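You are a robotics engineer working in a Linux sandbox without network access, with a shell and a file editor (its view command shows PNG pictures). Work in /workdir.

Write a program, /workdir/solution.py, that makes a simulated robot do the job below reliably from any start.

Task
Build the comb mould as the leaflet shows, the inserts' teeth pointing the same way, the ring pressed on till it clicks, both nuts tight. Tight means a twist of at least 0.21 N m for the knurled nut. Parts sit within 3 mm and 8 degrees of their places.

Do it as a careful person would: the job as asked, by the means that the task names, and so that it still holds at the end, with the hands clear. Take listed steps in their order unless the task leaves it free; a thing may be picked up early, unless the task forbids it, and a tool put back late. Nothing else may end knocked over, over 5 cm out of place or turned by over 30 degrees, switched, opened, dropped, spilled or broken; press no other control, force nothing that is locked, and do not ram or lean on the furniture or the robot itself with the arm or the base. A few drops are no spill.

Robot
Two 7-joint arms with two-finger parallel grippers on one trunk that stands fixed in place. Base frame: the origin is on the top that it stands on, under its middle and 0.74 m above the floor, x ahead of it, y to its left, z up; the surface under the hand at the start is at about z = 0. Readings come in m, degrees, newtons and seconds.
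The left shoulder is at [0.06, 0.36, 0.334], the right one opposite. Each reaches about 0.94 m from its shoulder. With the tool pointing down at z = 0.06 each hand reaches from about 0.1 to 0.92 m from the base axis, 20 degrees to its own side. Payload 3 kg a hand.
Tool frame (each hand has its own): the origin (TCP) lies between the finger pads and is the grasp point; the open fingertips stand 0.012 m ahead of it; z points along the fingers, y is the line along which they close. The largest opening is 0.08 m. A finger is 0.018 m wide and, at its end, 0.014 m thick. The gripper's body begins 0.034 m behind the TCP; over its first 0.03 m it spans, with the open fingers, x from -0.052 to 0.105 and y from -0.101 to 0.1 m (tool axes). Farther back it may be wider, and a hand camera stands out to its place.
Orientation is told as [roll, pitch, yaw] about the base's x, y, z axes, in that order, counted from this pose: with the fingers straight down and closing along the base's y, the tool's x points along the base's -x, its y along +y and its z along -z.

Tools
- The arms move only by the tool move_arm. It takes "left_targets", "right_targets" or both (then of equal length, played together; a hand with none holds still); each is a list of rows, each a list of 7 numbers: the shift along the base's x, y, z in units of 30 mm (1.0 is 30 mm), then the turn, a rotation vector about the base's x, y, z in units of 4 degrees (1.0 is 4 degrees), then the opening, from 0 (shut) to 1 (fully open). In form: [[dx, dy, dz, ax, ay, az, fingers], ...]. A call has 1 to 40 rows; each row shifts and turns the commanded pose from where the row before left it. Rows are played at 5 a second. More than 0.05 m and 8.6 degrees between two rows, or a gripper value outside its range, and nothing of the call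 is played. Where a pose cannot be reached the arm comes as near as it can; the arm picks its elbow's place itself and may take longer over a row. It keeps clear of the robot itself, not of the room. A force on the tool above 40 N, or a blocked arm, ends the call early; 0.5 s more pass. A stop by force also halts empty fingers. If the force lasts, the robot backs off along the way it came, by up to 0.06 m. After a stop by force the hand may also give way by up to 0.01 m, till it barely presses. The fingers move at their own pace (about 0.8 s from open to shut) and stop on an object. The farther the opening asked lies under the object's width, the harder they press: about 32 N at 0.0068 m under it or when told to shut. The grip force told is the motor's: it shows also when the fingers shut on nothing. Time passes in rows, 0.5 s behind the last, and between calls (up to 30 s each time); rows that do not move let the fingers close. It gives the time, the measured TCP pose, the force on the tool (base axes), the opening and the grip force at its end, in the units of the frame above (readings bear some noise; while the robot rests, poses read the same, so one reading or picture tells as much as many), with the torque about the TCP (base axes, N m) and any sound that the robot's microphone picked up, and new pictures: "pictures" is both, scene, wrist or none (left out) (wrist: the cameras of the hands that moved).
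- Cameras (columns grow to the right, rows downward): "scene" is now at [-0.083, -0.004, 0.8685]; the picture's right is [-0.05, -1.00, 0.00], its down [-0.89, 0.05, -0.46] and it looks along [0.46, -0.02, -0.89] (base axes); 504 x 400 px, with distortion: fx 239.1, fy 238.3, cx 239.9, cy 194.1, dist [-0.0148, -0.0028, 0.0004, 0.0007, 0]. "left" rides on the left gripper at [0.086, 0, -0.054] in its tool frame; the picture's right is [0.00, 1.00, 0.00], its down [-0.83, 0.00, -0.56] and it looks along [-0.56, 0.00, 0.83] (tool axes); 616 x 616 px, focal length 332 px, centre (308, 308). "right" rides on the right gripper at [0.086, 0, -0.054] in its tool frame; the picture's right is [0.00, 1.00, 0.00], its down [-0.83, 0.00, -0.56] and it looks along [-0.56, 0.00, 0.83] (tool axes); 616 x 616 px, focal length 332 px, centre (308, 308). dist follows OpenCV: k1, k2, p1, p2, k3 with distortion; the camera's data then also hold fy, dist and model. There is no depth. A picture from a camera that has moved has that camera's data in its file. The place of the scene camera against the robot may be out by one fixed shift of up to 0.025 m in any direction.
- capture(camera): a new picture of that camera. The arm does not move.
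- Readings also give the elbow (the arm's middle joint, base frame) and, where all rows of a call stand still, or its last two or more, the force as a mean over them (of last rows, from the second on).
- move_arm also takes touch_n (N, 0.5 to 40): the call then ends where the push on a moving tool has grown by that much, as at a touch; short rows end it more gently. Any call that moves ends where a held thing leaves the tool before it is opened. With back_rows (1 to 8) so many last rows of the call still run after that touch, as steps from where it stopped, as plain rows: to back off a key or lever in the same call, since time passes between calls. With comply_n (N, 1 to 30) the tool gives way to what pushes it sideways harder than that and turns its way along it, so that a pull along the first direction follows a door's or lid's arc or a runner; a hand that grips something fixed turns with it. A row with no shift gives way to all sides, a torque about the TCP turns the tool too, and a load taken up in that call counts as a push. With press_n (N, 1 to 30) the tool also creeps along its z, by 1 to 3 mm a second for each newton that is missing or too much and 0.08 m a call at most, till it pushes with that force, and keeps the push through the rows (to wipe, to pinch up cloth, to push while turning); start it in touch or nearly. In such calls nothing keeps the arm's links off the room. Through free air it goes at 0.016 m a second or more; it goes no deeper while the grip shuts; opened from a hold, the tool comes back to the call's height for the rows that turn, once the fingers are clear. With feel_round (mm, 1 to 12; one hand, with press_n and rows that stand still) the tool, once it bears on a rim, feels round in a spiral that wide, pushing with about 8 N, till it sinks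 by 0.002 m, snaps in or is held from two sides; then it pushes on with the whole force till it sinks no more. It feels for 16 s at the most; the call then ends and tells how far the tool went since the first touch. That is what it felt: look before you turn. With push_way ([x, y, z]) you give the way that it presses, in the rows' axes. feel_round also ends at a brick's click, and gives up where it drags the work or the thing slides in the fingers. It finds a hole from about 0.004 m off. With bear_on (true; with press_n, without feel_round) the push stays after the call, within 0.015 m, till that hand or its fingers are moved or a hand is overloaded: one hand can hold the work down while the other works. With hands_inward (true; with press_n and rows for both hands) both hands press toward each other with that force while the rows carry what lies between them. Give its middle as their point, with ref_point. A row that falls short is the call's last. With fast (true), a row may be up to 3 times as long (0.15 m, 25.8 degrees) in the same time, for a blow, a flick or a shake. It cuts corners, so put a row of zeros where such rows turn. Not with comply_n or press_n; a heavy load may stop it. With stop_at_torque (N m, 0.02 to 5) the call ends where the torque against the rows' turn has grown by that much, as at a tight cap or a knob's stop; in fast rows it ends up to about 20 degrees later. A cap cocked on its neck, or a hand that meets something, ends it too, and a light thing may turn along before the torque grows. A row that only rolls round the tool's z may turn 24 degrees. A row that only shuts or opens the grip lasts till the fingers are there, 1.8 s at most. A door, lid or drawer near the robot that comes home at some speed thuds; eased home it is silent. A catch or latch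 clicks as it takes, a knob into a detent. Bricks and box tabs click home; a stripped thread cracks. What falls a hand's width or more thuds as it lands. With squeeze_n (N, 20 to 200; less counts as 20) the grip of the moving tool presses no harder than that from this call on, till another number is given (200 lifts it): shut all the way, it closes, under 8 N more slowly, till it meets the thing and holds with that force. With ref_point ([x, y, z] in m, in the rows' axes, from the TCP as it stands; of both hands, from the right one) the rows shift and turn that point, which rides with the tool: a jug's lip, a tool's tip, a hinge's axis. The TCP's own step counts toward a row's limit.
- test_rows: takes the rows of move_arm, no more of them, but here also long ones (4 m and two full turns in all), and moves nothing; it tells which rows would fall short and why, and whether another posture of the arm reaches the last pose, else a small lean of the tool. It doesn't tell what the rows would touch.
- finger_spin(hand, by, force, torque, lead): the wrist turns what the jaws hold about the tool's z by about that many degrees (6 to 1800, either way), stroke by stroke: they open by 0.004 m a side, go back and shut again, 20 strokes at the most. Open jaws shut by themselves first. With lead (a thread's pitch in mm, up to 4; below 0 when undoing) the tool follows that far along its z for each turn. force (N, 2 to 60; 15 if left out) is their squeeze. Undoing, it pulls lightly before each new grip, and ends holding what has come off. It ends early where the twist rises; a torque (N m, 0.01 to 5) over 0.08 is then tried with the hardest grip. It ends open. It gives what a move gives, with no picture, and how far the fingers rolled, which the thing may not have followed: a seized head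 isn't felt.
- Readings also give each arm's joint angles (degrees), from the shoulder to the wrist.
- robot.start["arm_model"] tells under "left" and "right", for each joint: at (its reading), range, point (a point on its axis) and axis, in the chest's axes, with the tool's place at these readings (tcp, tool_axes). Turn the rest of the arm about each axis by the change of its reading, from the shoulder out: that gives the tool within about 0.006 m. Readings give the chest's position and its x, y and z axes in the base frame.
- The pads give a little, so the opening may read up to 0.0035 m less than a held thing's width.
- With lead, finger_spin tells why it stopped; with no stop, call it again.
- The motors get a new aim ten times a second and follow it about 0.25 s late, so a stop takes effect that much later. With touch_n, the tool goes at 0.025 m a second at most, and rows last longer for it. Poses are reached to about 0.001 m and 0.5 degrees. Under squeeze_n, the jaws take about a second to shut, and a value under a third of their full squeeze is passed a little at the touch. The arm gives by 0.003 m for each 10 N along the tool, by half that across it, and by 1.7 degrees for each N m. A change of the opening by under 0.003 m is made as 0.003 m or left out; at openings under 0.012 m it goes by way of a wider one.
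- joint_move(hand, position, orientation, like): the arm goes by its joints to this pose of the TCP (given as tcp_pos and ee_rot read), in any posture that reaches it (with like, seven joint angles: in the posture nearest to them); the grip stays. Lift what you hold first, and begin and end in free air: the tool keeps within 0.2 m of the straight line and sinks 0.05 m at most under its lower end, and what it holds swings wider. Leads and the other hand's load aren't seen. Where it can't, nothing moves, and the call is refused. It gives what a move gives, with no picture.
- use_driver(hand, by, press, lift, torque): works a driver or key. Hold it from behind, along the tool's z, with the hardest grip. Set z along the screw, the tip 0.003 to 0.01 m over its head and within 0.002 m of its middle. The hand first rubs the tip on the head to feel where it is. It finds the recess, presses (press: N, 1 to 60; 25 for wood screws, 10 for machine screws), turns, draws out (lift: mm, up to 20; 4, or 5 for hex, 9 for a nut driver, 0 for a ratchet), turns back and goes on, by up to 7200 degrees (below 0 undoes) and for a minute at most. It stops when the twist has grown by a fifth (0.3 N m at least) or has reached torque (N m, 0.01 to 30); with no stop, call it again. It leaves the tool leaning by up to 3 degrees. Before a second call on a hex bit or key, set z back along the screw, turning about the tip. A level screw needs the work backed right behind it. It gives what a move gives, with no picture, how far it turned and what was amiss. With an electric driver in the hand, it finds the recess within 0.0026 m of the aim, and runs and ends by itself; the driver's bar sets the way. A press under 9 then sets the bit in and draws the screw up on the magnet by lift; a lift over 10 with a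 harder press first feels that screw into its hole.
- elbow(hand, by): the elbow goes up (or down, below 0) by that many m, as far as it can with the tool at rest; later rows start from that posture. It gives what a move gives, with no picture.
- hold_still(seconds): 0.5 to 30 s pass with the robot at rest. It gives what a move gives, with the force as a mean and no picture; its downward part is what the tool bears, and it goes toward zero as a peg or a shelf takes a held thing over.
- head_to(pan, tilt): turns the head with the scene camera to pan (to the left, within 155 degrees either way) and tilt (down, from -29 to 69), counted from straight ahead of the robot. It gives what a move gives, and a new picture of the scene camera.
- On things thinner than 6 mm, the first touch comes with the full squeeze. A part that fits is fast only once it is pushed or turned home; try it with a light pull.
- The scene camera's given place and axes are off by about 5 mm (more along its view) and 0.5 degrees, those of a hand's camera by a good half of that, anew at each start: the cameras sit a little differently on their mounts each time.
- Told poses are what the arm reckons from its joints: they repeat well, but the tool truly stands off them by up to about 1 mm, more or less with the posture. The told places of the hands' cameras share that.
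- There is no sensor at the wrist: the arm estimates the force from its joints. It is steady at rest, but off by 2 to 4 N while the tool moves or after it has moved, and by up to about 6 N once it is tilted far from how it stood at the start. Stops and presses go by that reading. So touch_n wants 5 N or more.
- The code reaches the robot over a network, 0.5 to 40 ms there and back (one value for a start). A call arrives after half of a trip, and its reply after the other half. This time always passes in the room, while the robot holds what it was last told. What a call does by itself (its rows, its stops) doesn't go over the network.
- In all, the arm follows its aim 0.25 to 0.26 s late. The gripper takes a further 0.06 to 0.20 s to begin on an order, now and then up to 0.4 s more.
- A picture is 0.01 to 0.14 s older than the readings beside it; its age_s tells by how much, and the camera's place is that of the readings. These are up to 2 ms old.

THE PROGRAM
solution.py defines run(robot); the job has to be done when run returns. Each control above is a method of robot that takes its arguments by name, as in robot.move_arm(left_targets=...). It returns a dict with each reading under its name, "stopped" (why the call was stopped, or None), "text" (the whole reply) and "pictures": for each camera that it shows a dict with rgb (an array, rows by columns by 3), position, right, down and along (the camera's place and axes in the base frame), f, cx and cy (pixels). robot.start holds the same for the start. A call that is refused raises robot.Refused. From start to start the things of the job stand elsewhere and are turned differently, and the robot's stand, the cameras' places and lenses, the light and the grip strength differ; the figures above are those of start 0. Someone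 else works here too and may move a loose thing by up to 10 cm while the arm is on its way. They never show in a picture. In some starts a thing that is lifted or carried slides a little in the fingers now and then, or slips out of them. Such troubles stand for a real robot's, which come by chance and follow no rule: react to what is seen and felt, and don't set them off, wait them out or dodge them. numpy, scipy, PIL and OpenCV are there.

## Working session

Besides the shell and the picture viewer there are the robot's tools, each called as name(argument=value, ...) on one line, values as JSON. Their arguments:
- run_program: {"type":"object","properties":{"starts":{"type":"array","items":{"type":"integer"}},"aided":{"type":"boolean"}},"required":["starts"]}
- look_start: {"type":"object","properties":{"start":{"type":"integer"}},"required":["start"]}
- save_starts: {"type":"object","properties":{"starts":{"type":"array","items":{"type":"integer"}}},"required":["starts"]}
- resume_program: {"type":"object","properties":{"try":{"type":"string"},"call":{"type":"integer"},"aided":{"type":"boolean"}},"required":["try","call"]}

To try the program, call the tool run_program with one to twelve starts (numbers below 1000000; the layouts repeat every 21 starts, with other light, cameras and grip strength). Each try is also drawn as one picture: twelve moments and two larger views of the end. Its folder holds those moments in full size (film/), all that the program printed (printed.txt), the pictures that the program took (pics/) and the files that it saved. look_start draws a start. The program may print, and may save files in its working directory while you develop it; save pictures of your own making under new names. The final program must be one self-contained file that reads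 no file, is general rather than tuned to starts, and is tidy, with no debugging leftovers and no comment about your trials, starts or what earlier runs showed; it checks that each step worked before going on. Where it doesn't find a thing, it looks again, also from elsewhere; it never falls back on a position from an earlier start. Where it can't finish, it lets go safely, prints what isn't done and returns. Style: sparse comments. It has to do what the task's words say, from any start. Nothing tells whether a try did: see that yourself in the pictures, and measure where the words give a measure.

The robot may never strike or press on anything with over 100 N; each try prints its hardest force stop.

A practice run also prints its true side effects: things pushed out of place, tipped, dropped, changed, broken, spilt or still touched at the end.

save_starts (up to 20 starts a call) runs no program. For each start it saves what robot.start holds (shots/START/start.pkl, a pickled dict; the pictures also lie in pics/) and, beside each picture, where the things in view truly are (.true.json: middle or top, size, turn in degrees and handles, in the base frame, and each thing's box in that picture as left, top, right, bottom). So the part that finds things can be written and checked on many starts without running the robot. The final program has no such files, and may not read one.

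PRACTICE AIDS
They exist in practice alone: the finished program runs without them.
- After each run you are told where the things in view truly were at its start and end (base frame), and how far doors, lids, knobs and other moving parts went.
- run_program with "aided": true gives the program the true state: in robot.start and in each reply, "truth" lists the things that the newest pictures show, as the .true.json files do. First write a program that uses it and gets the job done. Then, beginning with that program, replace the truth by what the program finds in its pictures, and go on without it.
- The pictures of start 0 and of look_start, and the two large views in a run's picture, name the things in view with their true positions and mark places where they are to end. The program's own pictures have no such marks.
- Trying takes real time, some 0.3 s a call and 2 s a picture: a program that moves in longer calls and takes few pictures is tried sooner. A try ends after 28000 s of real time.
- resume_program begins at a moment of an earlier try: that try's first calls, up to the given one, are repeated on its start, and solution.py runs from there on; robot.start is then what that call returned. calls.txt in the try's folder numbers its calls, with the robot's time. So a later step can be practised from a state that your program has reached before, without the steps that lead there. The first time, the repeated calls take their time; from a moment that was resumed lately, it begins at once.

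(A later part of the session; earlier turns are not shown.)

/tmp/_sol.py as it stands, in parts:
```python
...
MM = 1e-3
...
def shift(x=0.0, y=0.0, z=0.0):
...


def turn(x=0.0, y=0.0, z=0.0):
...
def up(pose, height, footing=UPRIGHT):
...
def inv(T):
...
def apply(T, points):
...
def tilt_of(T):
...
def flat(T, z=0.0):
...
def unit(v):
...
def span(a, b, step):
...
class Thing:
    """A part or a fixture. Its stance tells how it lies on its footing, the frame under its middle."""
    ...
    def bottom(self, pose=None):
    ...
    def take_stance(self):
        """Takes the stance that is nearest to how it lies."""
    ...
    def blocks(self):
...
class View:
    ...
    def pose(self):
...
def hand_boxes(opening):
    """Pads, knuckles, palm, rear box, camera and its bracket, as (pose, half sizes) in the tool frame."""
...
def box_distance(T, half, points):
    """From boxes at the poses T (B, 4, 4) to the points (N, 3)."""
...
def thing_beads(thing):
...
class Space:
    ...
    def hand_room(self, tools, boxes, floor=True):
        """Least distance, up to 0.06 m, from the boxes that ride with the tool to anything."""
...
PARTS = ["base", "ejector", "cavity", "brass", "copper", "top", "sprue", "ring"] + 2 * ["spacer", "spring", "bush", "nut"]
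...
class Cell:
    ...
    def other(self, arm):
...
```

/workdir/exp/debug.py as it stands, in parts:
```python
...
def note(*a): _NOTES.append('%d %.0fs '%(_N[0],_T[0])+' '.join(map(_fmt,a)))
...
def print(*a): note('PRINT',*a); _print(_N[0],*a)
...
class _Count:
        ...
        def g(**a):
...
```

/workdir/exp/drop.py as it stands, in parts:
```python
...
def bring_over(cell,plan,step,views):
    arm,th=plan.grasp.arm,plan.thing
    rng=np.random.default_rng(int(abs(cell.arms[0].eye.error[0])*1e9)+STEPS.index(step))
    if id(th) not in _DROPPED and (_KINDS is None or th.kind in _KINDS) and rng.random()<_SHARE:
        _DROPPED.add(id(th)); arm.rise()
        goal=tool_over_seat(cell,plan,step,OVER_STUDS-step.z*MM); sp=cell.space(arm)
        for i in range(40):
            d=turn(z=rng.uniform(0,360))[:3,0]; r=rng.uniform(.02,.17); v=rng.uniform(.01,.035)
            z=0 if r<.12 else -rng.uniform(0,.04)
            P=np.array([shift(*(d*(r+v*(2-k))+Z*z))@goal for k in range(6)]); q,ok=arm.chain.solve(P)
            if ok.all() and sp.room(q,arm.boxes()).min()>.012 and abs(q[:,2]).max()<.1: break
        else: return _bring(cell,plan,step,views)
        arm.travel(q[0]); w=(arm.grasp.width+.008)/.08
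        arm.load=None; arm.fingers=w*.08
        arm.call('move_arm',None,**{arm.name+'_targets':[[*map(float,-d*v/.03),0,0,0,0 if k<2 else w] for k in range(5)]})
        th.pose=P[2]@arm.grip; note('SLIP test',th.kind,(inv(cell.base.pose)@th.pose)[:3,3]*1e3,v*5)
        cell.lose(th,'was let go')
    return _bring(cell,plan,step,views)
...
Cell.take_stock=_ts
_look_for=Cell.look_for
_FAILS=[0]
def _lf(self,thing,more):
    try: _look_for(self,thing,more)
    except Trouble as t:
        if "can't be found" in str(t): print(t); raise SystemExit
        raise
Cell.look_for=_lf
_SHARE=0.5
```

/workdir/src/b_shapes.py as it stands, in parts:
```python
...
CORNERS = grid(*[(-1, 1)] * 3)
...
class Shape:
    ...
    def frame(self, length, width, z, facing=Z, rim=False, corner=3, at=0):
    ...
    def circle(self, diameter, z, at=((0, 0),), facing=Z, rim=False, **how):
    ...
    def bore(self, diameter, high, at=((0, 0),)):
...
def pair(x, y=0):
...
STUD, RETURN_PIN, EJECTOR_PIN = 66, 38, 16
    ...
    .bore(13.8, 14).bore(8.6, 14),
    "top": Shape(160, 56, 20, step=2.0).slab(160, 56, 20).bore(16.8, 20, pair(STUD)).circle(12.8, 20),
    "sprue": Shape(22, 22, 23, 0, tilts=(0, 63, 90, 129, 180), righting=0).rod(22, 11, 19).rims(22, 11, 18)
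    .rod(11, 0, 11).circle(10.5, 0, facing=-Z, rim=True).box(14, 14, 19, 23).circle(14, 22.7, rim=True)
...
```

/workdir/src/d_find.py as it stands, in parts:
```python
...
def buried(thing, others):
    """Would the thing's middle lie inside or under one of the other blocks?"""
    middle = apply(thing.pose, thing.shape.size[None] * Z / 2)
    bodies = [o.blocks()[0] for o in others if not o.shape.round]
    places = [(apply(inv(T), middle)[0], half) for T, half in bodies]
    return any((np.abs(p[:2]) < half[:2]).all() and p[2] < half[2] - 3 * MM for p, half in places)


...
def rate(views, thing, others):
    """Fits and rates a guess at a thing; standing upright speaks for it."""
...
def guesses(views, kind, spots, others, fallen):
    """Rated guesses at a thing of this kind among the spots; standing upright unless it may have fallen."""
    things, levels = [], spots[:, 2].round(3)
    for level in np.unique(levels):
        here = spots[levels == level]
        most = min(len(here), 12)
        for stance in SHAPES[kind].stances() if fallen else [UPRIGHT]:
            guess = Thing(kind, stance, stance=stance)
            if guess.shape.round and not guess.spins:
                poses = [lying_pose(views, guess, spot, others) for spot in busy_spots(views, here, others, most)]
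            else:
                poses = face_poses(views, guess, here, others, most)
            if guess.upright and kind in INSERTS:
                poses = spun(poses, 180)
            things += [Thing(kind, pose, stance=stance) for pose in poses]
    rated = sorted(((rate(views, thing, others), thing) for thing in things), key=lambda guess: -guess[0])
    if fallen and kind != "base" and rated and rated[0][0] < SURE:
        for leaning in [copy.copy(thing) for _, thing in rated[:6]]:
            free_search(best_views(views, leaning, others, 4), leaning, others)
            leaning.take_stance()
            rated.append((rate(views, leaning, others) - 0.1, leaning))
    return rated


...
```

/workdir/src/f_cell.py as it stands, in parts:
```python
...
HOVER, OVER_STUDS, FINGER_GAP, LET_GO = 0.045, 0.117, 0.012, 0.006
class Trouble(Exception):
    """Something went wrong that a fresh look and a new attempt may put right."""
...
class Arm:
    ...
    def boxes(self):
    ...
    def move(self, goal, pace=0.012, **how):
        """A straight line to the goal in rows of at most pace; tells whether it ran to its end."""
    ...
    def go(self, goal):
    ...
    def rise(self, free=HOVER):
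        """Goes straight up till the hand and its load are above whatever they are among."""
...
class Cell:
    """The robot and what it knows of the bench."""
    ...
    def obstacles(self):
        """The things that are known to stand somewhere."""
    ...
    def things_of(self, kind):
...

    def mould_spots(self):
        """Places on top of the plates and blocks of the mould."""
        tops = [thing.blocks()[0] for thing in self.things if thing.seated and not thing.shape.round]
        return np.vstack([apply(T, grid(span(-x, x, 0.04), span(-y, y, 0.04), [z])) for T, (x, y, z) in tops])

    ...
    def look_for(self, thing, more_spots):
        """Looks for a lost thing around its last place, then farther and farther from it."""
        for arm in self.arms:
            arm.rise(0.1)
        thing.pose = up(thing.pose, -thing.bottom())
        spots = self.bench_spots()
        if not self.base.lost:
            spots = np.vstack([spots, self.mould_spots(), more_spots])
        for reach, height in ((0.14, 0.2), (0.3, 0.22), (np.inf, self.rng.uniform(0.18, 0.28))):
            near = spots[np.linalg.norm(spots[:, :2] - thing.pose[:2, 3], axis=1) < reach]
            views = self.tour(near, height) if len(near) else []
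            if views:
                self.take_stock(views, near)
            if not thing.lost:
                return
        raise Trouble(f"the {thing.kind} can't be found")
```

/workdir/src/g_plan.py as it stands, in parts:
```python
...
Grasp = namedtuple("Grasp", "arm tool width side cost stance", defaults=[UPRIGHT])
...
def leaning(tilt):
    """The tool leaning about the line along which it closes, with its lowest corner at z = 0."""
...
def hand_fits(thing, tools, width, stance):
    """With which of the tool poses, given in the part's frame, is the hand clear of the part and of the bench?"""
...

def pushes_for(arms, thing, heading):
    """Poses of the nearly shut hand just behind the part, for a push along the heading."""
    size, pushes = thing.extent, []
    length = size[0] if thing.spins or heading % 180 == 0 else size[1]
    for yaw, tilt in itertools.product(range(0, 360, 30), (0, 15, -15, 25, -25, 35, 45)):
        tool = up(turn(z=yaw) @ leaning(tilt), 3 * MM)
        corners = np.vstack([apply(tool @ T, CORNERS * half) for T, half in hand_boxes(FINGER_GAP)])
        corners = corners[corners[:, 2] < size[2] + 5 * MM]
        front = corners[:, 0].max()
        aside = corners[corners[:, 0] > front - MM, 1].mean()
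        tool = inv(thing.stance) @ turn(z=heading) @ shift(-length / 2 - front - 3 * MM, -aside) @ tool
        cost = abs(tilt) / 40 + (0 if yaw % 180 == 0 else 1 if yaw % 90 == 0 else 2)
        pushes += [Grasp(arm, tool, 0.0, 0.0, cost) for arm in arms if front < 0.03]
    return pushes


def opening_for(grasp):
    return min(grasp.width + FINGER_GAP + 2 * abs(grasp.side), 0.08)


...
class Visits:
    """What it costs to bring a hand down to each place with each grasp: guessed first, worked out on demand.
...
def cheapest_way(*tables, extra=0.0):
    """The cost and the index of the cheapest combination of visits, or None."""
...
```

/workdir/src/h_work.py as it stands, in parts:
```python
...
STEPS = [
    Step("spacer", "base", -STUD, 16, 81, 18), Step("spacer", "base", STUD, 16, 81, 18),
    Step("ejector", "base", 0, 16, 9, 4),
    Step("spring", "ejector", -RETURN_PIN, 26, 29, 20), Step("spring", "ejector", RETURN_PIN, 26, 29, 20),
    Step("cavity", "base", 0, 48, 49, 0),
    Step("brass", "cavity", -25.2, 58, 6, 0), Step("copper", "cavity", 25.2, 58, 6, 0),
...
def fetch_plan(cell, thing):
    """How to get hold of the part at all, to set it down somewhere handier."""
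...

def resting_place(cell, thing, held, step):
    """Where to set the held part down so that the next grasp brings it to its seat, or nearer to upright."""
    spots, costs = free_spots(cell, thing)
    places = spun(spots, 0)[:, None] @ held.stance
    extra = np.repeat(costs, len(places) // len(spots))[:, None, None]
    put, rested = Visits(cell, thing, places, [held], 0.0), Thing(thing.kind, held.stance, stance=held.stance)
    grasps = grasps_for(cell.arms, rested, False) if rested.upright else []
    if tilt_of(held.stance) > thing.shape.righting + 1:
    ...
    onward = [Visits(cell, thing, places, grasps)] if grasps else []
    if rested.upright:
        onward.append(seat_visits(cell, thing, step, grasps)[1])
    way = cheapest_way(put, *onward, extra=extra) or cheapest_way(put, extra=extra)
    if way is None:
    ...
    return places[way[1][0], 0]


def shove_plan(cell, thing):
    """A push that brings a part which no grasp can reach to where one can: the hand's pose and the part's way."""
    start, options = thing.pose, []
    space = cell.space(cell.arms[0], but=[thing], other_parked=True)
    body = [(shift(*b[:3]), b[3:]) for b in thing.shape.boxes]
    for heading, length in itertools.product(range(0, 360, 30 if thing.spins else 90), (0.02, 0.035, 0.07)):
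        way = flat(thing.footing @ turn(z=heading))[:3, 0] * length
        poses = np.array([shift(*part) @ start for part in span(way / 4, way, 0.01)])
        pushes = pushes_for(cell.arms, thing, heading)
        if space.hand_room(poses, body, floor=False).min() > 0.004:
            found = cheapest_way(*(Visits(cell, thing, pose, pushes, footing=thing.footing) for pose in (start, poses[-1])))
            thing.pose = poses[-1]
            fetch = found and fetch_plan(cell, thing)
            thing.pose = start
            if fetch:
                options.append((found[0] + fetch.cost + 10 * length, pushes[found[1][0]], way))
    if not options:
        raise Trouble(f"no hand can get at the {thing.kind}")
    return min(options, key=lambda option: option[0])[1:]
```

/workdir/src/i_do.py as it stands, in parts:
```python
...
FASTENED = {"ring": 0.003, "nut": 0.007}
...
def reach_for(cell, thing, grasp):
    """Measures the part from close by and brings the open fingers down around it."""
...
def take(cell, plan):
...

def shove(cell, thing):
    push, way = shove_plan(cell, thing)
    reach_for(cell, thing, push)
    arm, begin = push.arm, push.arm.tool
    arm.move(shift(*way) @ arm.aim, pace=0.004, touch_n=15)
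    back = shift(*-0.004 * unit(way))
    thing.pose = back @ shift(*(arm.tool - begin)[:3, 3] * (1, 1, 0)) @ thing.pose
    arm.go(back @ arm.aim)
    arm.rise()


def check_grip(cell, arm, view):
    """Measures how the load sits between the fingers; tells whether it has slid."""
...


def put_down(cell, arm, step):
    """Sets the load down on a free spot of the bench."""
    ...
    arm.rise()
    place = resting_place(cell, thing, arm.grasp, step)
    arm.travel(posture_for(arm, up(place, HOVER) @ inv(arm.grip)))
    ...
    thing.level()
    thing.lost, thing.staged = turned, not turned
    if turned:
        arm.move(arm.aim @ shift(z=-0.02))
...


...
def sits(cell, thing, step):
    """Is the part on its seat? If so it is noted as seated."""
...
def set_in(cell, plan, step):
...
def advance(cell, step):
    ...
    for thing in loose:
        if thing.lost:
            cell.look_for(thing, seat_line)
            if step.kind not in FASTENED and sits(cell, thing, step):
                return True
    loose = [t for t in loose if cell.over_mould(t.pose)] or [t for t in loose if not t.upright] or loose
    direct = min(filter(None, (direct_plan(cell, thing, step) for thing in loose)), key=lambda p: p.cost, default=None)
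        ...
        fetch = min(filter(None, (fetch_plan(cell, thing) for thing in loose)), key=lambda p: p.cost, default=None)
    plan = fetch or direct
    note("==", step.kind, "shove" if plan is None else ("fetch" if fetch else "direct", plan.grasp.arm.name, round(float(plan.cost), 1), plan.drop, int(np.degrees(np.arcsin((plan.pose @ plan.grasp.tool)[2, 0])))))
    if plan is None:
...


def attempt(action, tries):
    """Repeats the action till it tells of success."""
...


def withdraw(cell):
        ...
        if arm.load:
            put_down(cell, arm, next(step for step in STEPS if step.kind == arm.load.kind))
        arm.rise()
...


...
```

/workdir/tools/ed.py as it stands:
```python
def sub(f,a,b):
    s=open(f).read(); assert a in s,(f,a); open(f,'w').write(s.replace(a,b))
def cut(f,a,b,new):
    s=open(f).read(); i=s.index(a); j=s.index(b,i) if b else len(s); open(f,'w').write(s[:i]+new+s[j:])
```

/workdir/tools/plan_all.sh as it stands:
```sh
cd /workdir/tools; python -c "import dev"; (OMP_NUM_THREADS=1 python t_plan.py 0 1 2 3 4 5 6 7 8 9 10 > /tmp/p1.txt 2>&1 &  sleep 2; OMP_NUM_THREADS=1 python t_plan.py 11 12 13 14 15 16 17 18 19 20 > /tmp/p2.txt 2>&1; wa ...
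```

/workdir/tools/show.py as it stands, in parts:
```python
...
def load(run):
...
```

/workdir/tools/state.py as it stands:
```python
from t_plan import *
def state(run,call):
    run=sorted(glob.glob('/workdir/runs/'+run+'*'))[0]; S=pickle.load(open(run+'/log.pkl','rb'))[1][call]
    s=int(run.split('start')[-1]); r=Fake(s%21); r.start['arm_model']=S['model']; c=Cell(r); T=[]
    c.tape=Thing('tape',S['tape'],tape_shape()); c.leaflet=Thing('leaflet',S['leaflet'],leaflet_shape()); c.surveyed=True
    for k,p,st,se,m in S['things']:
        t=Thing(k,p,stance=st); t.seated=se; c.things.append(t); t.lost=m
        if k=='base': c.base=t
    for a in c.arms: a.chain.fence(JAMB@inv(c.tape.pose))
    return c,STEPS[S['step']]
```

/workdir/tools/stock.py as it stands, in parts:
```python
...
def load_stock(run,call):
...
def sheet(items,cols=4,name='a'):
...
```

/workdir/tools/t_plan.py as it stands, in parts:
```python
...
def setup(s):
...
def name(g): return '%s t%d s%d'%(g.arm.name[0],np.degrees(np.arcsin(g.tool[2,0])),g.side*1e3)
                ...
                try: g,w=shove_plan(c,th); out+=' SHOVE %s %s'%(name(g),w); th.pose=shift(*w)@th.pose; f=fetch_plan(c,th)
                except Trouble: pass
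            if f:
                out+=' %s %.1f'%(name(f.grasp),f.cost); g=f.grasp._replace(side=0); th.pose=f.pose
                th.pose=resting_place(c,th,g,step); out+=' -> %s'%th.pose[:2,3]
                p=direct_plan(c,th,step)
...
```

View /workdir/v/a.jpg

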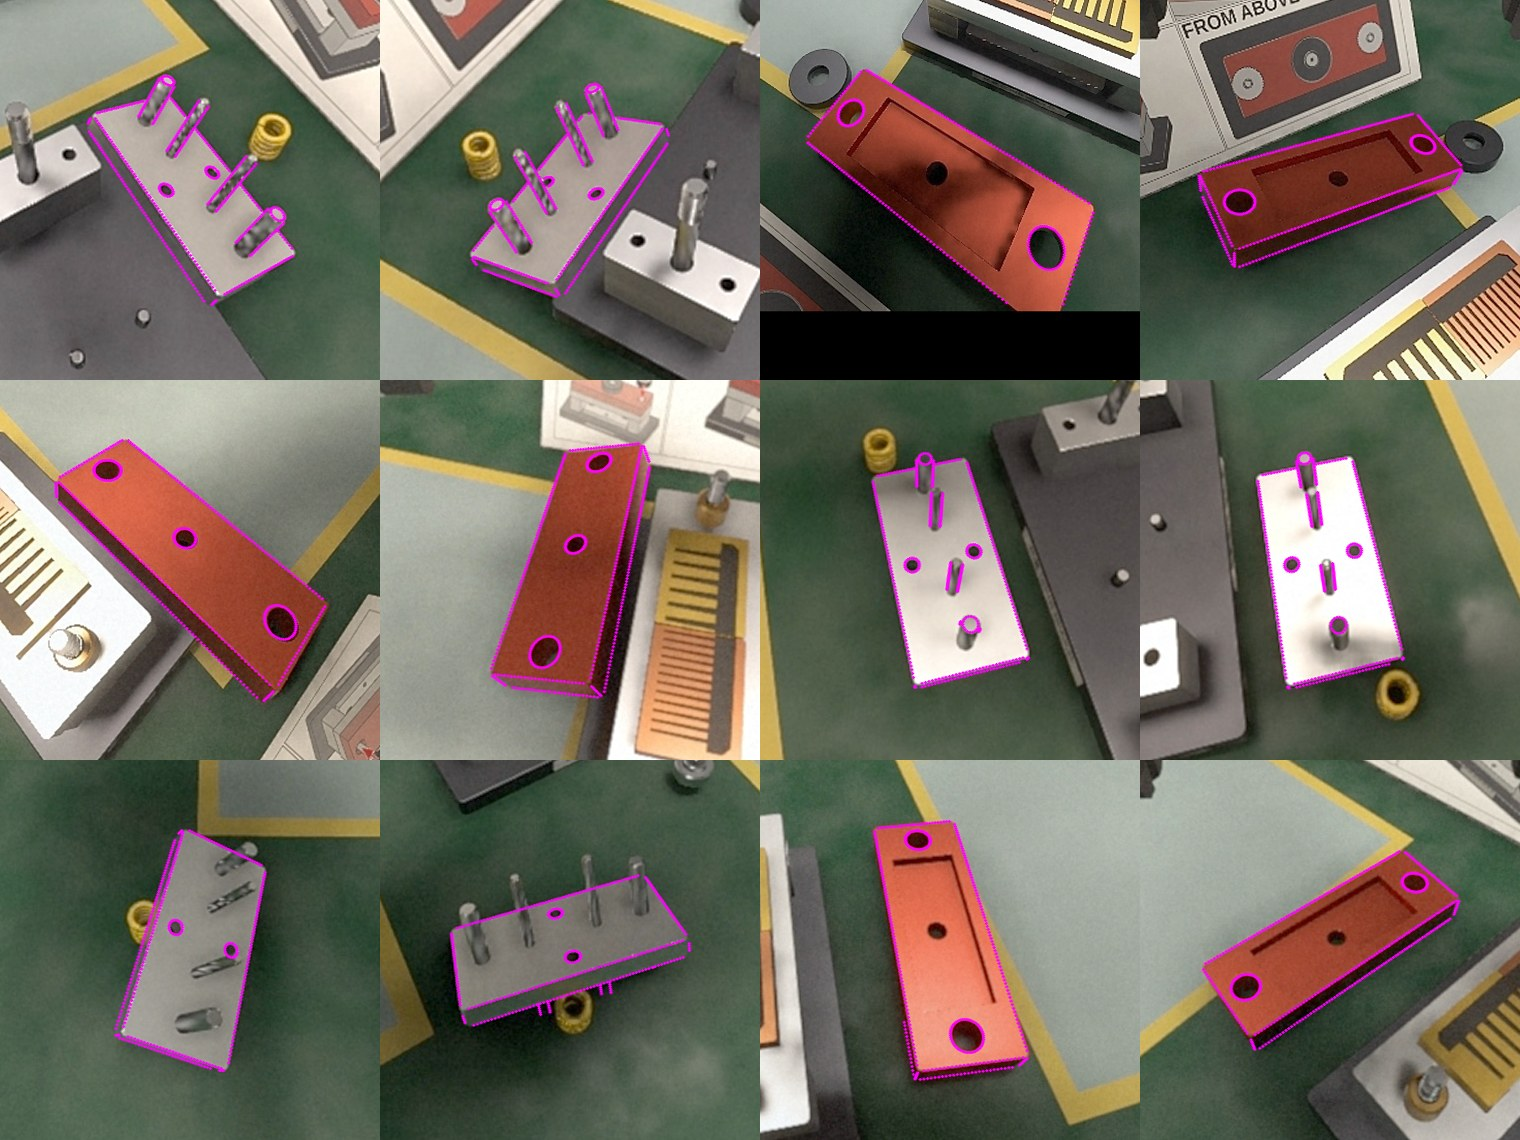

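```bash
cd /workdir && python - <<'EOF'
import sys; sys.path.insert(0,'tools')
from ed import *
sub('src/b_shapes.py','''.bore(16.8, 20, pair(STUD)).circle(12.8, 20),''','''.bore(16.8, 20, pair(STUD)).circle(12.8, 20)
    .frame(101, 38.8, 0, -Z, corner=1),''')
sub('src/d_find.py','''    """Would the thing's middle lie inside or under one of the other blocks?"""
''','''    """Would the thing reach into the bench, or its middle lie inside or under one of the other blocks?"""
''')
sub('src/d_find.py','''    return any((np.abs(p[:2]) < half[:2]).all() and p[2] < half[2] - 3 * MM for p, half in places)
''','''    covered = any((np.abs(p[:2]) < half[:2]).all() and p[2] < half[2] - 3 * MM for p, half in places)
    return covered or thing.bottom() < -5 * MM
''')
sub('src/d_find.py','''            leaning.take_stance()
            rated.append((rate(views, leaning, others) - 0.1, leaning))
''','''            body = shift(*leaning.shape.boxes[0, :3])
            for guess in leaning, Thing(kind, leaning.pose @ body @ turn(x=180) @ inv(body)):
                guess.take_stance()
                rated.append((rate(views, guess, others) - 0.1, guess))
''')
cut('src/g_plan.py','def pushes_for','def opening_for','''def pushes_for(arms, thing, heading):
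    """Poses of the nearly shut hand just behind the part, for a push along the heading."""
    size, pushes = thing.extent, []
    length, width = size[:2] if thing.spins or heading % 180 == 0 else size[1::-1]
    for yaw, tilt in itertools.product(range(0, 360, 30), (0, 15, -15, 25, -25, 35, 45)):
        tool = up(turn(z=yaw) @ leaning(tilt), 3 * MM)
        corners = np.vstack([apply(tool @ T, CORNERS * half) for T, half in hand_boxes(FINGER_GAP)])
        corners = corners[corners[:, 2] < size[2] + 5 * MM]
        front = corners[:, 0].max()
        aside = corners[corners[:, 0] > front - MM, 1].mean()
        cost = abs(tilt) / 40 + (0 if yaw % 180 == 0 else 1 if yaw % 90 == 0 else 2)
        for offset in (0, 0.35, -0.35)[:3 if width > 0.045 else 1] * int(front < 0.03):
            place = inv(thing.stance) @ turn(z=heading) @ shift(-length / 2 - front - 3 * MM, offset * width - aside)
            pushes += [Grasp(arm, place @ tool, 0.0, 0.0, cost + 20 * abs(offset)) for arm in arms]
    return pushes


''')
cut('src/h_work.py','def shove_plan',None,'''def shove_plan(cell, thing):
    """A push that brings a part which no grasp can reach to where one can: the hand's pose and the part's way."""
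    start, footing, options = thing.pose, thing.footing, []
    space = cell.space(cell.arms[0], but=[thing], other_parked=True)
    body = [(shift(*b[:3]), b[3:]) for b in thing.shape.boxes]
    for heading, length in itertools.product(range(0, 360, 30 if thing.spins else 90), (0.02, 0.035, 0.07, 0.13)):
        way = flat(footing @ turn(z=heading))[:3, 0] * length
        poses = np.array([shift(*part) @ start for part in span(0 * way, way, 0.009)])
        end = shift(*way) @ flat(footing) @ thing.stance
        room = space.hand_room(np.array([*poses, end]), body, floor=False)
        if room[-1] < 0.004 or room.min() < min(room[0] - 0.003, 0.004) or options and length > 0.1:
            continue
        pushes = pushes_for(cell.arms, thing, heading)
        found = cheapest_way(*(Visits(cell, thing, pose, pushes, footing=footing) for pose in poses[[*range(0, len(poses) - 1, 5), -1]]))
        thing.pose = end
        fetch = found and fetch_plan(cell, thing)
        thing.pose = start
        if fetch:
            options.append((found[0] + fetch.cost + 10 * length, pushes[found[1][0]], way))
    if not options:
        raise Trouble(f"no hand can get at the {thing.kind}")
    return min(options, key=lambda option: option[0])[1:]
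''')
cut('src/i_do.py','def shove(','def check_grip','''def shove(cell, thing):
    push, way = shove_plan(cell, thing)
    reach_for(cell, thing, push)
    arm, begin = push.arm, push.arm.tool
    arm.move(shift(*way) @ arm.aim, pace=0.004, touch_n=15)
    thing.pose, thing.lost = shift(*(arm.tool - begin)[:3, 3]) @ thing.pose, True
    arm.go(shift(*-0.004 * unit(way)) @ arm.aim)
    arm.rise()


''')
sub('src/i_do.py','''    thing.lost, thing.staged = turned, not turned
''','''    thing.lost, thing.staged = turned and tilt_of(thing.stance) < 80, not turned
''')
sub('src/i_do.py','''        if thing.lost:
            cell.look_for(thing, seat_line)
            if step.kind not in FASTENED and sits(cell, thing, step):
                return True
''','''        if thing.lost and cell.look_for(thing, seat_line) and step.kind not in FASTENED and sits(cell, thing, step):
            return True
    loose = [thing for thing in loose if not thing.lost]
    if not loose:
        raise Trouble(f"the {step.kind} can't be found")
''')
sub('src/f_cell.py','''            if not thing.lost:
                return
        raise Trouble(f"the {thing.kind} can't be found")
''','''            if not thing.lost:
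                break
        return not thing.lost
''')
sub('src/f_cell.py','''    def mould_spots(self):
        """Places on top of the plates and blocks of the mould."""
        tops = [thing.blocks()[0] for thing in self.things if thing.seated and not thing.shape.round]
''','''    def block_spots(self):
        """Places on top of the plates and blocks."""
        tops = [thing.blocks()[0] for thing in self.obstacles()[:-1] if thing.upright and not thing.shape.round]
''')
sub('src/f_cell.py','self.mould_spots()','self.block_spots()')
sub('src/f_cell.py','''then farther and farther from it."""''','''then farther and farther from it; tells whether it is found."""''')
cut('exp/drop.py','_look_for=Cell.look_for','_SHARE=','''_look_for=Cell.look_for
_FAILS=[0]
def _lf(self,thing,more):
    r=_look_for(self,thing,more); _FAILS[0]+=not r
    if _FAILS[0]>1: print("can't be found"); raise SystemExit
    return r
Cell.look_for=_lf
_shove_plan=shove_plan
def shove_plan(cell,thing):
    try: r=_shove_plan(cell,thing); note('SHOVE',r[1]*1e3); return r
    except Trouble as t: print(t); raise SystemExit
''')
sub('exp/drop.py',"+STEPS.index(step))","+STEPS.index(step)+100*len(_DROPPED))")
EOF
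cd tools; cat > t_tmp.py <<'EOF'
from stock import *
for run,call in (('041_start44',223),('041_start53',865),('041_start55',745),('041_start58',227)):
    c,step=state(run,call); d,V,O,T=load_stock(run,call); k,p,st,_=d['after'][0]
    th=c.things_of(k)[0]; th.pose,th.stance,th.lost=p,st,False
    t=time.time(); f=fetch_plan(c,th); print(run,k,'fetch',f and f.cost,round(time.time()-t))
    try: g,w=shove_plan(c,th); print('  shove',name(g),g.cost,inv(c.base.pose)[:3,:3]@w*1e3,round(time.time()-t))
    except Trouble as e: print('  ',e,round(time.time()-t))
EOF
python t_tmp.py
```

```text
041_start44 ejector fetch None 1
   no hand can get at the ejector 1
041_start53 top fetch None 5
   no hand can get at the top 5
041_start55 top fetch None 2
  shove l t-14 s0 9.375 [  0.2 -35.    0. ] 9
041_start58 ejector fetch None 1
   no hand can get at the ejector 5
```

```bash
cd /workdir/tools; cat > t_tmp.py <<'EOF'
from stock import *
from t_why import rooms
import matplotlib; 
EOF
python -c "import matplotlib" ; cat > t_tmp.py <<'EOF'
from stock import *
from t_why import rooms
I=[]
for run,call in (('041_start44',223),('041_start53',865),('041_start58',227)):
    c,step=state(run,call); d,V,O,T=load_stock(run,call); k,p,st,_=d['after'][0]
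    thing=c.things_of(k)[0]; thing.pose,thing.stance,thing.lost=p,st,False
    sp=c.space(c.arms[0],other_parked=True); im=np.full((500,500,3),255,'u1')
    for x,y,z,r in sp.cloud:
        if z<.15: cv2.circle(im,(int(250-(y-p[1,3])*1e3),int(250-(x-p[0,3])*1e3)),max(1,int(r*1e3)),(int(min(255,z*4e3)),0,100),-1)
    I.append(im)
    start, footing = thing.pose, thing.footing
    space = c.space(c.arms[0], but=[thing], other_parked=True)
    body = [(shift(*b[:3]), b[3:]) for b in thing.shape.boxes]
    print(run)
    for heading, length in itertools.product(range(0, 360, 90), (0.02, 0.035, 0.07, 0.13)):
        way = flat(footing @ turn(z=heading))[:3, 0] * length
        poses = np.array([shift(*part) @ start for part in span(0 * way, way, 0.009)])
        end = shift(*way) @ flat(footing) @ thing.stance
        room = space.hand_room(np.array([*poses, end]), body, floor=False)
        out=''
        if not(room[-1] < 0.004 or room.min() < min(room[0] - 0.003, 0.004)):
            pushes = pushes_for(c.arms, thing, heading)
            out=[bool(cheapest_way(Visits(c, thing, pose, pushes, footing=footing))) for pose in poses[[0,-1]]]
        print('  ',heading,(way*1e3).astype(int),np.round([room[0]*1e3,room.min()*1e3,room[-1]*1e3]),out)
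sheet(I,3)
EOF
python t_tmp.py
```

```text
041_start44
   0 [ 0 19  0] [-1. -2. -2.] 
   0 [ 0 34  0] [-1. -2. -2.] 
   0 [ 0 69  0] [-1. -2. -2.] 
   0 [  0 129   0] [-1. -4. -2.] 
   90 [-19   0   0] [-1. -5. -3.] 
   90 [-34   0   0] [-1. -5. -3.] 
   90 [-69   0   0] [-1. -5. -3.] 
   90 [-129    0    0] [-1. -5. -2.] 
   180 [  0 -19   0] [-1. -2. -2.] 
   180 [  0 -34   0] [-1. -2. -2.] 
   180 [  0 -69   0] [-1. -2. -2.] 
   180 [   0 -129    0] [-1. -4. -4.] 
   270 [19  0  0] [-1. -1.  2.] 
   270 [34  0  0] [-1. -3. -0.] 
   270 [69  0  0] [-1. -5. -3.] 
   270 [129   0   0] [ -1. -56. -56.] 
041_start53
   0 [-19   0   0] [ 0. -8. -8.] 
   0 [-34   1   0] [ 0. -8. -8.] 
   0 [-69   2   0] [  0. -10.  -8.] 
   0 [-129    4    0] [  0. -10.  10.] 
   90 [  0 -19   0] [ 0. -8. -8.] 
   90 [ -1 -34   0] [ 0. -5. -5.] 
   90 [ -2 -69   0] [  0. -10.  -7.] 
   90 [  -4 -129    0] [  0. -10.  -5.] 
   180 [19  0  0] [  0. -10.  -8.] 
   180 [34 -1  0] [  0. -10.  -8.] 
   180 [69 -2  0] [  0. -10.  -8.] 
   180 [129  -4   0] [  0. -10.  -8.] 
   270 [ 0 19  0] [ 0. -8. -8.] 
   270 [ 1 34  0] [ 0. -7. -7.] 
   270 [ 2 69  0] [  0. -32. -32.] 
   270 [  4 129   0] [  0. -85. -85.] 
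041_start58
   0 [-13  14   0] [ 6.  6. 16.] [True, False]
   0 [-23  25   0] [ 6.  6. 16.] [True, True]
   0 [-47  51   0] [ 6.  6. 16.] [True, True]
   0 [-88  95   0] [ 6.  6. 16.] [True, True]
   90 [-14 -13   0] [ 6. -2. -2.] 
   90 [-25 -23   0] [ 6. -2. -2.] 
   90 [-51 -47   0] [ 6. -3. -3.] 
   90 [-95 -88   0] [ 6. -4. -3.] 
   180 [ 13 -14   0] [ 6. -0. -0.] 
   180 [ 23 -25   0] [ 6. -0. -0.] 
   180 [ 47 -51   0] [ 6. -0. -0.] 
   180 [ 88 -95   0] [ 6. -0.  9.] 
   270 [14 13  0] [6. 6. 6.] [False, True]
   270 [25 23  0] [6. 6. 6.] [False, True]
   270 [51 47  0] [ 6.  6. 22.] [False, True]
   270 [95 88  0] [ 6.  6. 31.] [False, True]Traceback (most recent call last):
  File "<string>", line 1, in <module>
    import matplotlib
ModuleNotFoundError: No module named 'matplotlib'
```

View /workdir/v/a.jpg

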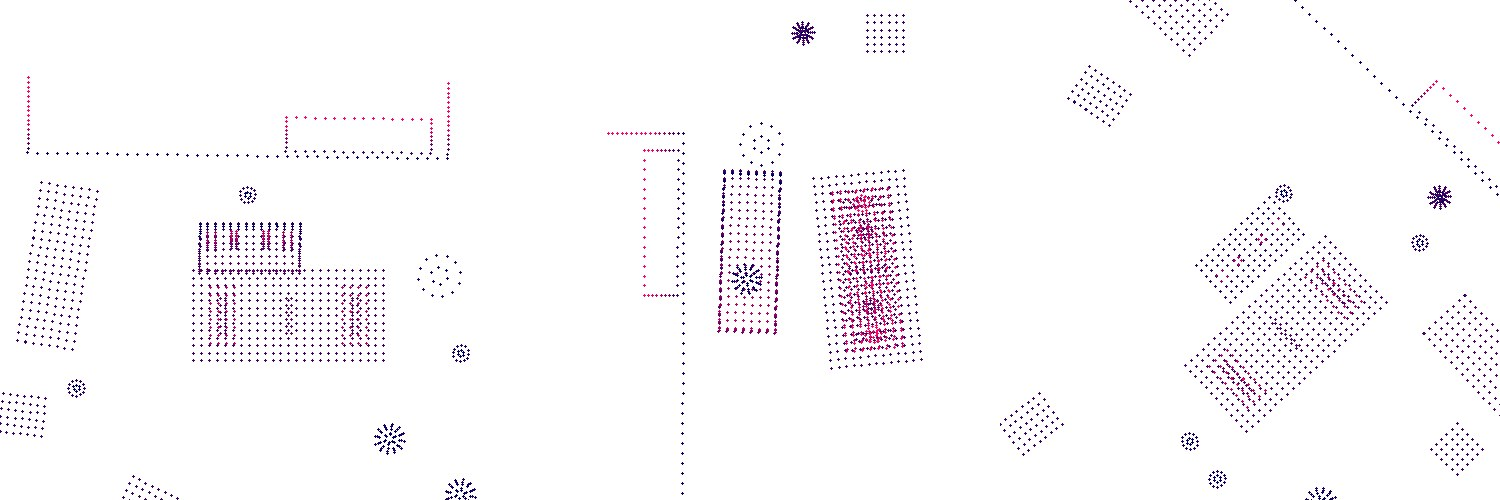

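```bash
cd /workdir && python - <<'EOF'
import sys; sys.path.insert(0,'tools')
from ed import *
cut('src/g_plan.py','def pushes_for','def opening_for','''def pushes_for(arms, thing, heading):
    """Poses of the nearly shut hand just behind the part's body, for a push along the heading."""
    lying, (middle, half) = turn(z=-heading) @ thing.stance, np.split(thing.shape.boxes[0], 2)
    middle, half = apply(lying, middle[None])[0], half if thing.spins else np.abs(lying[:3, :3]) @ half
    tools, costs = [], []
    for yaw, tilt in itertools.product(range(0, 360, 30), (0, 15, -15, 25, -25, 35, 45)):
        tool = up(turn(z=yaw) @ leaning(tilt), max(4 * MM, middle[2] - half[2]))
        corners = np.vstack([apply(tool @ T, CORNERS * size) for T, size in hand_boxes(FINGER_GAP)])
        corners = corners[corners[:, 2] < middle[2] + half[2] + 5 * MM]
        front = corners[:, 0].max()
        aside = corners[corners[:, 0] > front - MM, 1].mean()
        for offset in (0, 0.7, -0.7)[:3 if half[1] > 0.022 else 1] * int(front < 0.03):
            tools.append(inv(lying) @ shift(middle[0] - half[0] - front - 3 * MM, middle[1] + offset * half[1] - aside) @ tool)
            costs.append(abs(tilt) / 40 + (0 if yaw % 180 == 0 else 1 if yaw % 90 == 0 else 2) + 10 * abs(offset))
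    fits = hand_fits(thing, np.array(tools), 0.0, thing.stance)
    return [Grasp(arm, tool, 0.0, 0.0, cost) for tool, cost in itertools.compress(zip(tools, costs), fits) for arm in arms]


''')
cut('src/h_work.py','def shove_plan',None,'''def shove_plan(cell, thing):
    """A push that frees a part which no grasp can reach: the hand's pose and the part's way.

    At a price it may nudge other loose parts, or only gain room for another push.
    """
    start, footing, options = thing.pose, thing.footing, []
    loose = [other for other in cell.things if other.kind in PARTS and not other.seated]
    spaces = [cell.space(cell.arms[0], but, other_parked=True) for but in (loose, [thing])]
    body = [(shift(*b[:3]), b[3:]) for b in thing.shape.boxes]
    for heading, length in itertools.product(range(0, 360, 30 if thing.spins else 90), (0.02, 0.035, 0.07, 0.13)):
        way = flat(footing @ turn(z=heading))[:3, 0] * length
        poses = np.array([shift(*part) @ start for part in span(0 * way, way, 0.009)])
        end = shift(*way) @ flat(footing) @ thing.stance
        rooms = [space.hand_room(np.array([*poses, end]), body, floor=False) for space in spaces]
        blocked, nudging = (room.min() < min(room[0] - 0.004, 0.003) for room in rooms)
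        pushes = [] if blocked else pushes_for(cell.arms, thing, heading)
        stations = poses[[*range(0, len(poses) - 1, 5), -1]]
        found = pushes and cheapest_way(*(Visits(cell, thing, pose, pushes, footing=footing) for pose in stations))
        if found:
            thing.pose = end
            fetch, thing.pose = rooms[1][-1] > 0.003 and fetch_plan(cell, thing), start
            onward = fetch.cost if fetch else 50 - 300 * (rooms[0][-1] + rooms[1][-1]) - 50 * length
            options.append((found[0] + onward + 20 * length + 15 * nudging, pushes[found[1][0]], way))
    if not options:
        raise Trouble(f"no hand can get at the {thing.kind}")
    return min(options, key=lambda option: option[0])[1:]
''')
EOF
cd tools; cat > t_tmp.py <<'EOF'
from stock import *
for run,call in (('041_start44',223),('041_start53',865),('041_start55',745),('041_start58',227)):
    c,step=state(run,call); d,V,O,T=load_stock(run,call); k,p,st,_=d['after'][0]
    th=c.things_of(k)[0]; th.pose,th.stance,th.lost=p,st,False
    for i in range(3):
        t=time.time(); f=fetch_plan(c,th); print(run,k,'fetch',f and f.cost,round(time.time()-t))
        if f: break
        try: g,w=shove_plan(c,th); print('  shove',name(g),g.cost,inv(c.base.pose)[:3,:3]@w*1e3,round(time.time()-t))
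        except Trouble as e: print('  ',e,round(time.time()-t)); break
        th.pose=shift(*w)@flat(th.footing)@th.stance
EOF
python t_tmp.py; python t_plan.py 0 8 15 | sed -E 's/ [a-z]{3,4}:[lr][0-9.]+(t[0-9]+)?(d[0-9]+)?//g' | cut -c1-420
```

```text
041_start44 ejector fetch None 1
  shove l t0 s0 2.0 [ 0.13 35.   -0.  ] 5
041_start44 ejector fetch None 1
  shove r t0 s0 0.0 [ 0.03 20.   -0.  ] 7
041_start44 ejector fetch None 1
  shove r t14 s0 2.375 [-35.     0.05  -0.  ] 7
041_start53 top fetch None 5
  shove r t0 s0 0.0 [34.71 -4.47  0.  ] 10
041_start53 top fetch None 5
  shove r t0 s0 0.0 [ -2.56 -19.84   0.  ] 13
041_start53 top fetch None 5
  shove l t0 s0 9.0 [ 2.56 19.84  0.  ] 14
041_start55 top fetch None 2
  shove l t-14 s0 9.375 [  0.2 -35.    0. ] 10
041_start55 top fetch 4.0735626384868 1
041_start58 ejector fetch None 1
  shove r t0 s0 8.0 [-130.      0.23    0.  ] 11
041_start58 ejector fetch 1.383447254537971 0
0  [cavi [0.3  0.12] SHOVE r t0 s0 [-0.   -0.04  0.  ] r t0 s0 0.5 -> [0.28 0.02]](14s) [copp [0.14 0.2 ] SHOVE r t0 s0 [-0.01  0.02  0.  ] NOFETCH] NONE(13s) [top [0.74 0.26] l t35 s0 2.4 -> [0.28 0.02]] [ring [ 0.86 -0.05] r t25 s0 1.3 -> [ 0.56 -0.1 ]] [nut [0.82 0.05] l t14 s0 1.1 -> [ 0.52 -0.1 ]] 33
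8  [spri [0.11 0.06] r t25 s0 1.3 -> [0.33 0.02]] [spri [ 0.15 -0.07] l t14 s0 1.1 -> [0.33 0.02]] [cavi [0.31 0.16] SHOVE r t0 s0 [-0.07 -0.    0.  ] r t14 s0 3.2 -> [0.26 0.02]](13s) [copp [ 0.16 -0.21] l t35 s0 2.2 -> [0.33 0.02]] [spru [ 0.87 -0.02] r t35 s0 1.8 -> [ 0.49 -0.11]] [nut [0.72 0.25] l t25 s0 1.6 -> [ 0.49 -0.11]] 23
15  [cavi [0.55 0.36] SHOVE l t-14 s0 [-0.03 -0.    0.  ] l t0 s0 0.6 -> [ 0.65 -0.03]](10s) 13
```

```bash
cd /workdir && python - <<'EOF'
import sys; sys.path.insert(0,'tools')
from ed import *
cut('src/h_work.py','def shove_plan',None,'''def shove_plan(cell, thing):
    """A push that brings a part which no grasp can reach to where one can: the hand's pose and the part's way."""
    start, footing, options = thing.pose, thing.footing, []
    space = cell.space(cell.arms[0], but=[thing], other_parked=True)
    body = [(shift(*b[:3]), b[3:]) for b in thing.shape.boxes]
    for heading, length in itertools.product(range(0, 360, 30 if thing.spins else 90), (0.02, 0.035, 0.07, 0.13)):
        way = flat(footing @ turn(z=heading))[:3, 0] * length
        poses = np.array([shift(*part) @ start for part in span(0 * way, way, 0.009)])
        end = shift(*way) @ flat(footing) @ thing.stance
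        room = space.hand_room(np.array([*poses, end]), body, floor=False)
        if room[-1] < 0.003 or room.min() < min(room[0] - 0.004, 0.003):
            continue
        pushes, stations = pushes_for(cell.arms, thing, heading), poses[[*range(0, len(poses) - 1, 5), -1]]
        found = cheapest_way(*(Visits(cell, thing, pose, pushes, footing=footing) for pose in stations))
        thing.pose = end
        fetch = found and fetch_plan(cell, thing)
        thing.pose = start
        if fetch:
            options.append((found[0] + fetch.cost + 10 * length, (pushes[found[1][0]], way)))
    return min(options, key=lambda option: option[0])[1] if options else None


def clearing_plan(cell, thing):
    """How to take away the nearest loose part that may be in the way of the hands."""
    others = [t for t in cell.obstacles() if t.kind in PARTS and not t.seated and t is not thing]
    body = [(shift(*b[:3]), b[3:]) for b in thing.shape.boxes]
    apart = {t: min(box_distance((thing.pose @ T)[None], half, thing_beads(t)[:, :3]).min() for T, half in body) for t in others}
    return next(filter(None, (fetch_plan(cell, t) for t in sorted(others, key=apart.get) if apart[t] < 0.1)), None)
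''')
cut('src/i_do.py','def shove(','    reach_for(cell, thing, push)','''def shove(cell, thing, push, way):
''')
cut('src/i_do.py','    plan = fetch or direct\n','def attempt','''    if direct and not fetch:
        note("==", step.kind, "direct", direct.grasp.arm.name, round(float(direct.cost), 1), direct.drop)
        return set_in(cell, direct, step)
    push = None if fetch else shove_plan(cell, loose[0])
    if push:
        note("== shove", step.kind, push[1] * 1e3)
        shove(cell, loose[0], *push)
    elif fetch := fetch or clearing_plan(cell, loose[0]):
        note("==", fetch.thing.kind, "fetch", fetch.grasp.arm.name, round(float(fetch.cost), 1), int(np.degrees(np.arcsin((fetch.pose @ fetch.grasp.tool)[2, 0]))))
        take(cell, fetch)
    else:
        raise Trouble(f"no hand can get at the {step.kind}")
    return False


''')
sub('src/i_do.py','''def put_down(cell, arm, step):''','''def put_down(cell, arm):''')
sub('src/i_do.py','''    place = resting_place(cell, thing, arm.grasp, step)''','''    place = resting_place(cell, thing, arm.grasp)''')
sub('src/i_do.py','''            put_down(cell, arm, step)''','''            put_down(cell, arm)''')
sub('src/i_do.py','''put_down(cell, arm, next(step for step in STEPS if step.kind == arm.load.kind))''','''put_down(cell, arm)''')
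sub('src/h_work.py','def resting_place(cell, thing, held, step):','def resting_place(cell, thing, held):')
sub('src/h_work.py','''    if rested.upright:
        onward.append(''','''    if rested.upright:
        step = [step for step in STEPS if step.kind == thing.kind][sum(t.seated for t in cell.things_of(thing.kind))]
        onward.append(''')
cut('exp/drop.py','_shove_plan=','_SHARE=','''_clearing_plan=clearing_plan
def clearing_plan(cell,thing):
    r=_clearing_plan(cell,thing); note('CLEAR',r and r.thing.kind)
    if not r: print('no hand'); raise SystemExit
    return r
''')
sub('tools/t_plan.py','resting_place(c,th,g,step)','resting_place(c,th,g)')
sub('tools/t_plan.py','except Trouble: pass','except TypeError: pass')
EOF
cd tools; cat > t_tmp.py <<'EOF'
from stock import *
for run,call in (('041_start44',223),('041_start53',865),('041_start55',745),('041_start58',227)):
    c,step=state(run,call); d,V,O,T=load_stock(run,call); k,p,st,_=d['after'][0]
    th=c.things_of(k)[0]; th.pose,th.stance,th.lost=p,st,False
    for i in range(4):
        t=time.time(); f=fetch_plan(c,th); print(run,k,'fetch',f and f.cost,round(time.time()-t))
        if f: break
        r=shove_plan(c,th)
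        if r:
            g,w=r; print('  shove',name(g),g.cost,inv(c.base.pose)[:3,:3]@w*1e3,round(time.time()-t)); th.pose=shift(*w)@flat(th.footing)@th.stance
        else:
            r=clearing_plan(c,th); print('  clear',r and r.thing.kind)
            if not r: break
            r.thing.pose=r.pose; r.thing.pose=resting_place(c,r.thing,r.grasp._replace(side=0)); print(r.thing.pose[:2,3],th.pose[:2,3])
EOF
python t_tmp.py; python t_plan.py 0 | sed -E 's/ [a-z]{3,4}:[lr][0-9.]+(t[0-9]+)?(d[0-9]+)?//g' | cut -c1-420
```

```text
041_start44 ejector fetch None 1
  clear spring
[0.54 0.09] [0.51 0.21]
041_start44 ejector fetch None 1
  clear spring
[0.54 0.09] [0.51 0.21]
041_start44 ejector fetch None 1
  clear spring
[0.54 0.09] [0.51 0.21]
041_start44 ejector fetch None 1
  clear spring
[0.54 0.09] [0.51 0.21]
041_start53 top fetch None 5
  clear ring
[ 0.52 -0.1 ] [0.53 0.17]
041_start53 top fetch None 6
  shove r t-15 s0 0.375 [128.93 -16.61   0.  ] 10
041_start53 top fetch 14.023042015984396 4
041_start55 top fetch None 2
  shove l t-14 s0 9.375 [  0.2 -35.    0. ] 11
041_start55 top fetch 4.0735626384868 1
041_start58 ejector fetch None 1
  shove r t0 s0 8.0 [-130.      0.23    0.  ] 9
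041_start58 ejector fetch 1.383447254537971 0
0  [cavi [0.3  0.12] SHOVE r t0 s0 [-0.   -0.04  0.  ] r t0 s0 0.5 -> [0.28 0.02]](14s) [copp [0.14 0.2 ] NOFETCH] NONE(13s) [top [0.74 0.26] l t35 s0 2.4 -> [0.28 0.02]] [ring [ 0.86 -0.05] r t25 s0 1.3 -> [ 0.56 -0.1 ]] [nut [0.82 0.05] l t14 s0 1.1 -> [ 0.52 -0.1 ]] 33
```

```bash
cd /workdir && python - <<'EOF'
import sys; sys.path.insert(0,'tools')
from ed import *
sub('src/h_work.py','if t.kind in PARTS and not t.seated and t is not thing]','if t.kind in PARTS and not (t.seated or t.staged or t is thing)]')
sub('src/h_work.py','if apart[t] < 0.1)','if apart[t] < 0.13)')
EOF
cd tools; cat > t_tmp.py <<'EOF'
from stock import *
c=setup(0); thing=c.things_of('copper')[0]; cell=c
for t in c.things:
    if t.kind in('spacer','ejector','spring','cavity','brass'): t.pose=c.base.pose@shift(z=.016); t.seated=True
start, footing = thing.pose, thing.footing
space = cell.space(cell.arms[0], but=[thing], other_parked=True)
body = [(shift(*b[:3]), b[3:]) for b in thing.shape.boxes]
for heading, length in itertools.product(range(0, 360, 90), (0.02, 0.035, 0.07, 0.13)):
        way = flat(footing @ turn(z=heading))[:3, 0] * length
        poses = np.array([shift(*part) @ start for part in span(0 * way, way, 0.009)])
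        end = shift(*way) @ flat(footing) @ thing.stance
        room = space.hand_room(np.array([*poses, end]), body, floor=False)
        pushes = pushes_for(cell.arms, thing, heading)
        f=[cheapest_way(Visits(cell, thing, pose, pushes, footing=footing)) for pose in poses[[0,-1]]]
        thing.pose=end; fe=fetch_plan(c,thing); thing.pose=start
        print(heading,(way*1e3).astype(int),np.round([room[0]*1e3,room.min()*1e3,room[-1]*1e3]),len(pushes),[x and round(x[0],1) for x in f],fe and round(fe.cost,1))
EOF
python t_tmp.py
```

```text
0 [  7 -18   0] [52. 47. 47.] 114 [None, None] 2.5
0 [ 13 -32   0] [52. 41. 41.] 114 [None, None] 0.9
0 [ 27 -64   0] [52. 38. 47.] 114 [None, np.float64(2.6)] 0.7
0 [  50 -119    0] [52. 38. 60.] 114 [None, np.float64(0.7)] 0.7
90 [18  7  0] [52. 35. 35.] 358 [np.float64(3.9), np.float64(7.4)] None
90 [32 13  0] [52. 21. 21.] 358 [np.float64(3.9), np.float64(4.8)] None
90 [64 27  0] [ 52. -12. -12.] 358 [np.float64(3.9), np.float64(4.0)] None
90 [119  50   0] [ 52. -50. -50.] 358 [np.float64(3.9), None] None
180 [-7 18  0] [52. 32. 32.] 114 [np.float64(1.7), np.float64(2.5)] None
180 [-13  32   0] [52. 18. 18.] 114 [np.float64(1.7), np.float64(3.4)] None
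180 [-27  64   0] [ 52. -16. -16.] 114 [np.float64(1.7), np.float64(4.8)] None
180 [-50 119   0] [ 52. -76. -76.] 114 [np.float64(1.7), None] None
270 [-18  -7   0] [52. 50. 50.] 358 [np.float64(14.2), np.float64(3.6)] 3.3
270 [-32 -13   0] [52. 50. 50.] 358 [np.float64(14.2), np.float64(3.7)] 2.5
270 [-64 -27   0] [52. 50. 51.] 358 [np.float64(14.2), np.float64(5.7)] 3.8
270 [-119  -50    0] [52. 50. 60.] 358 [np.float64(14.2), np.float64(4.3)] 5.8
```

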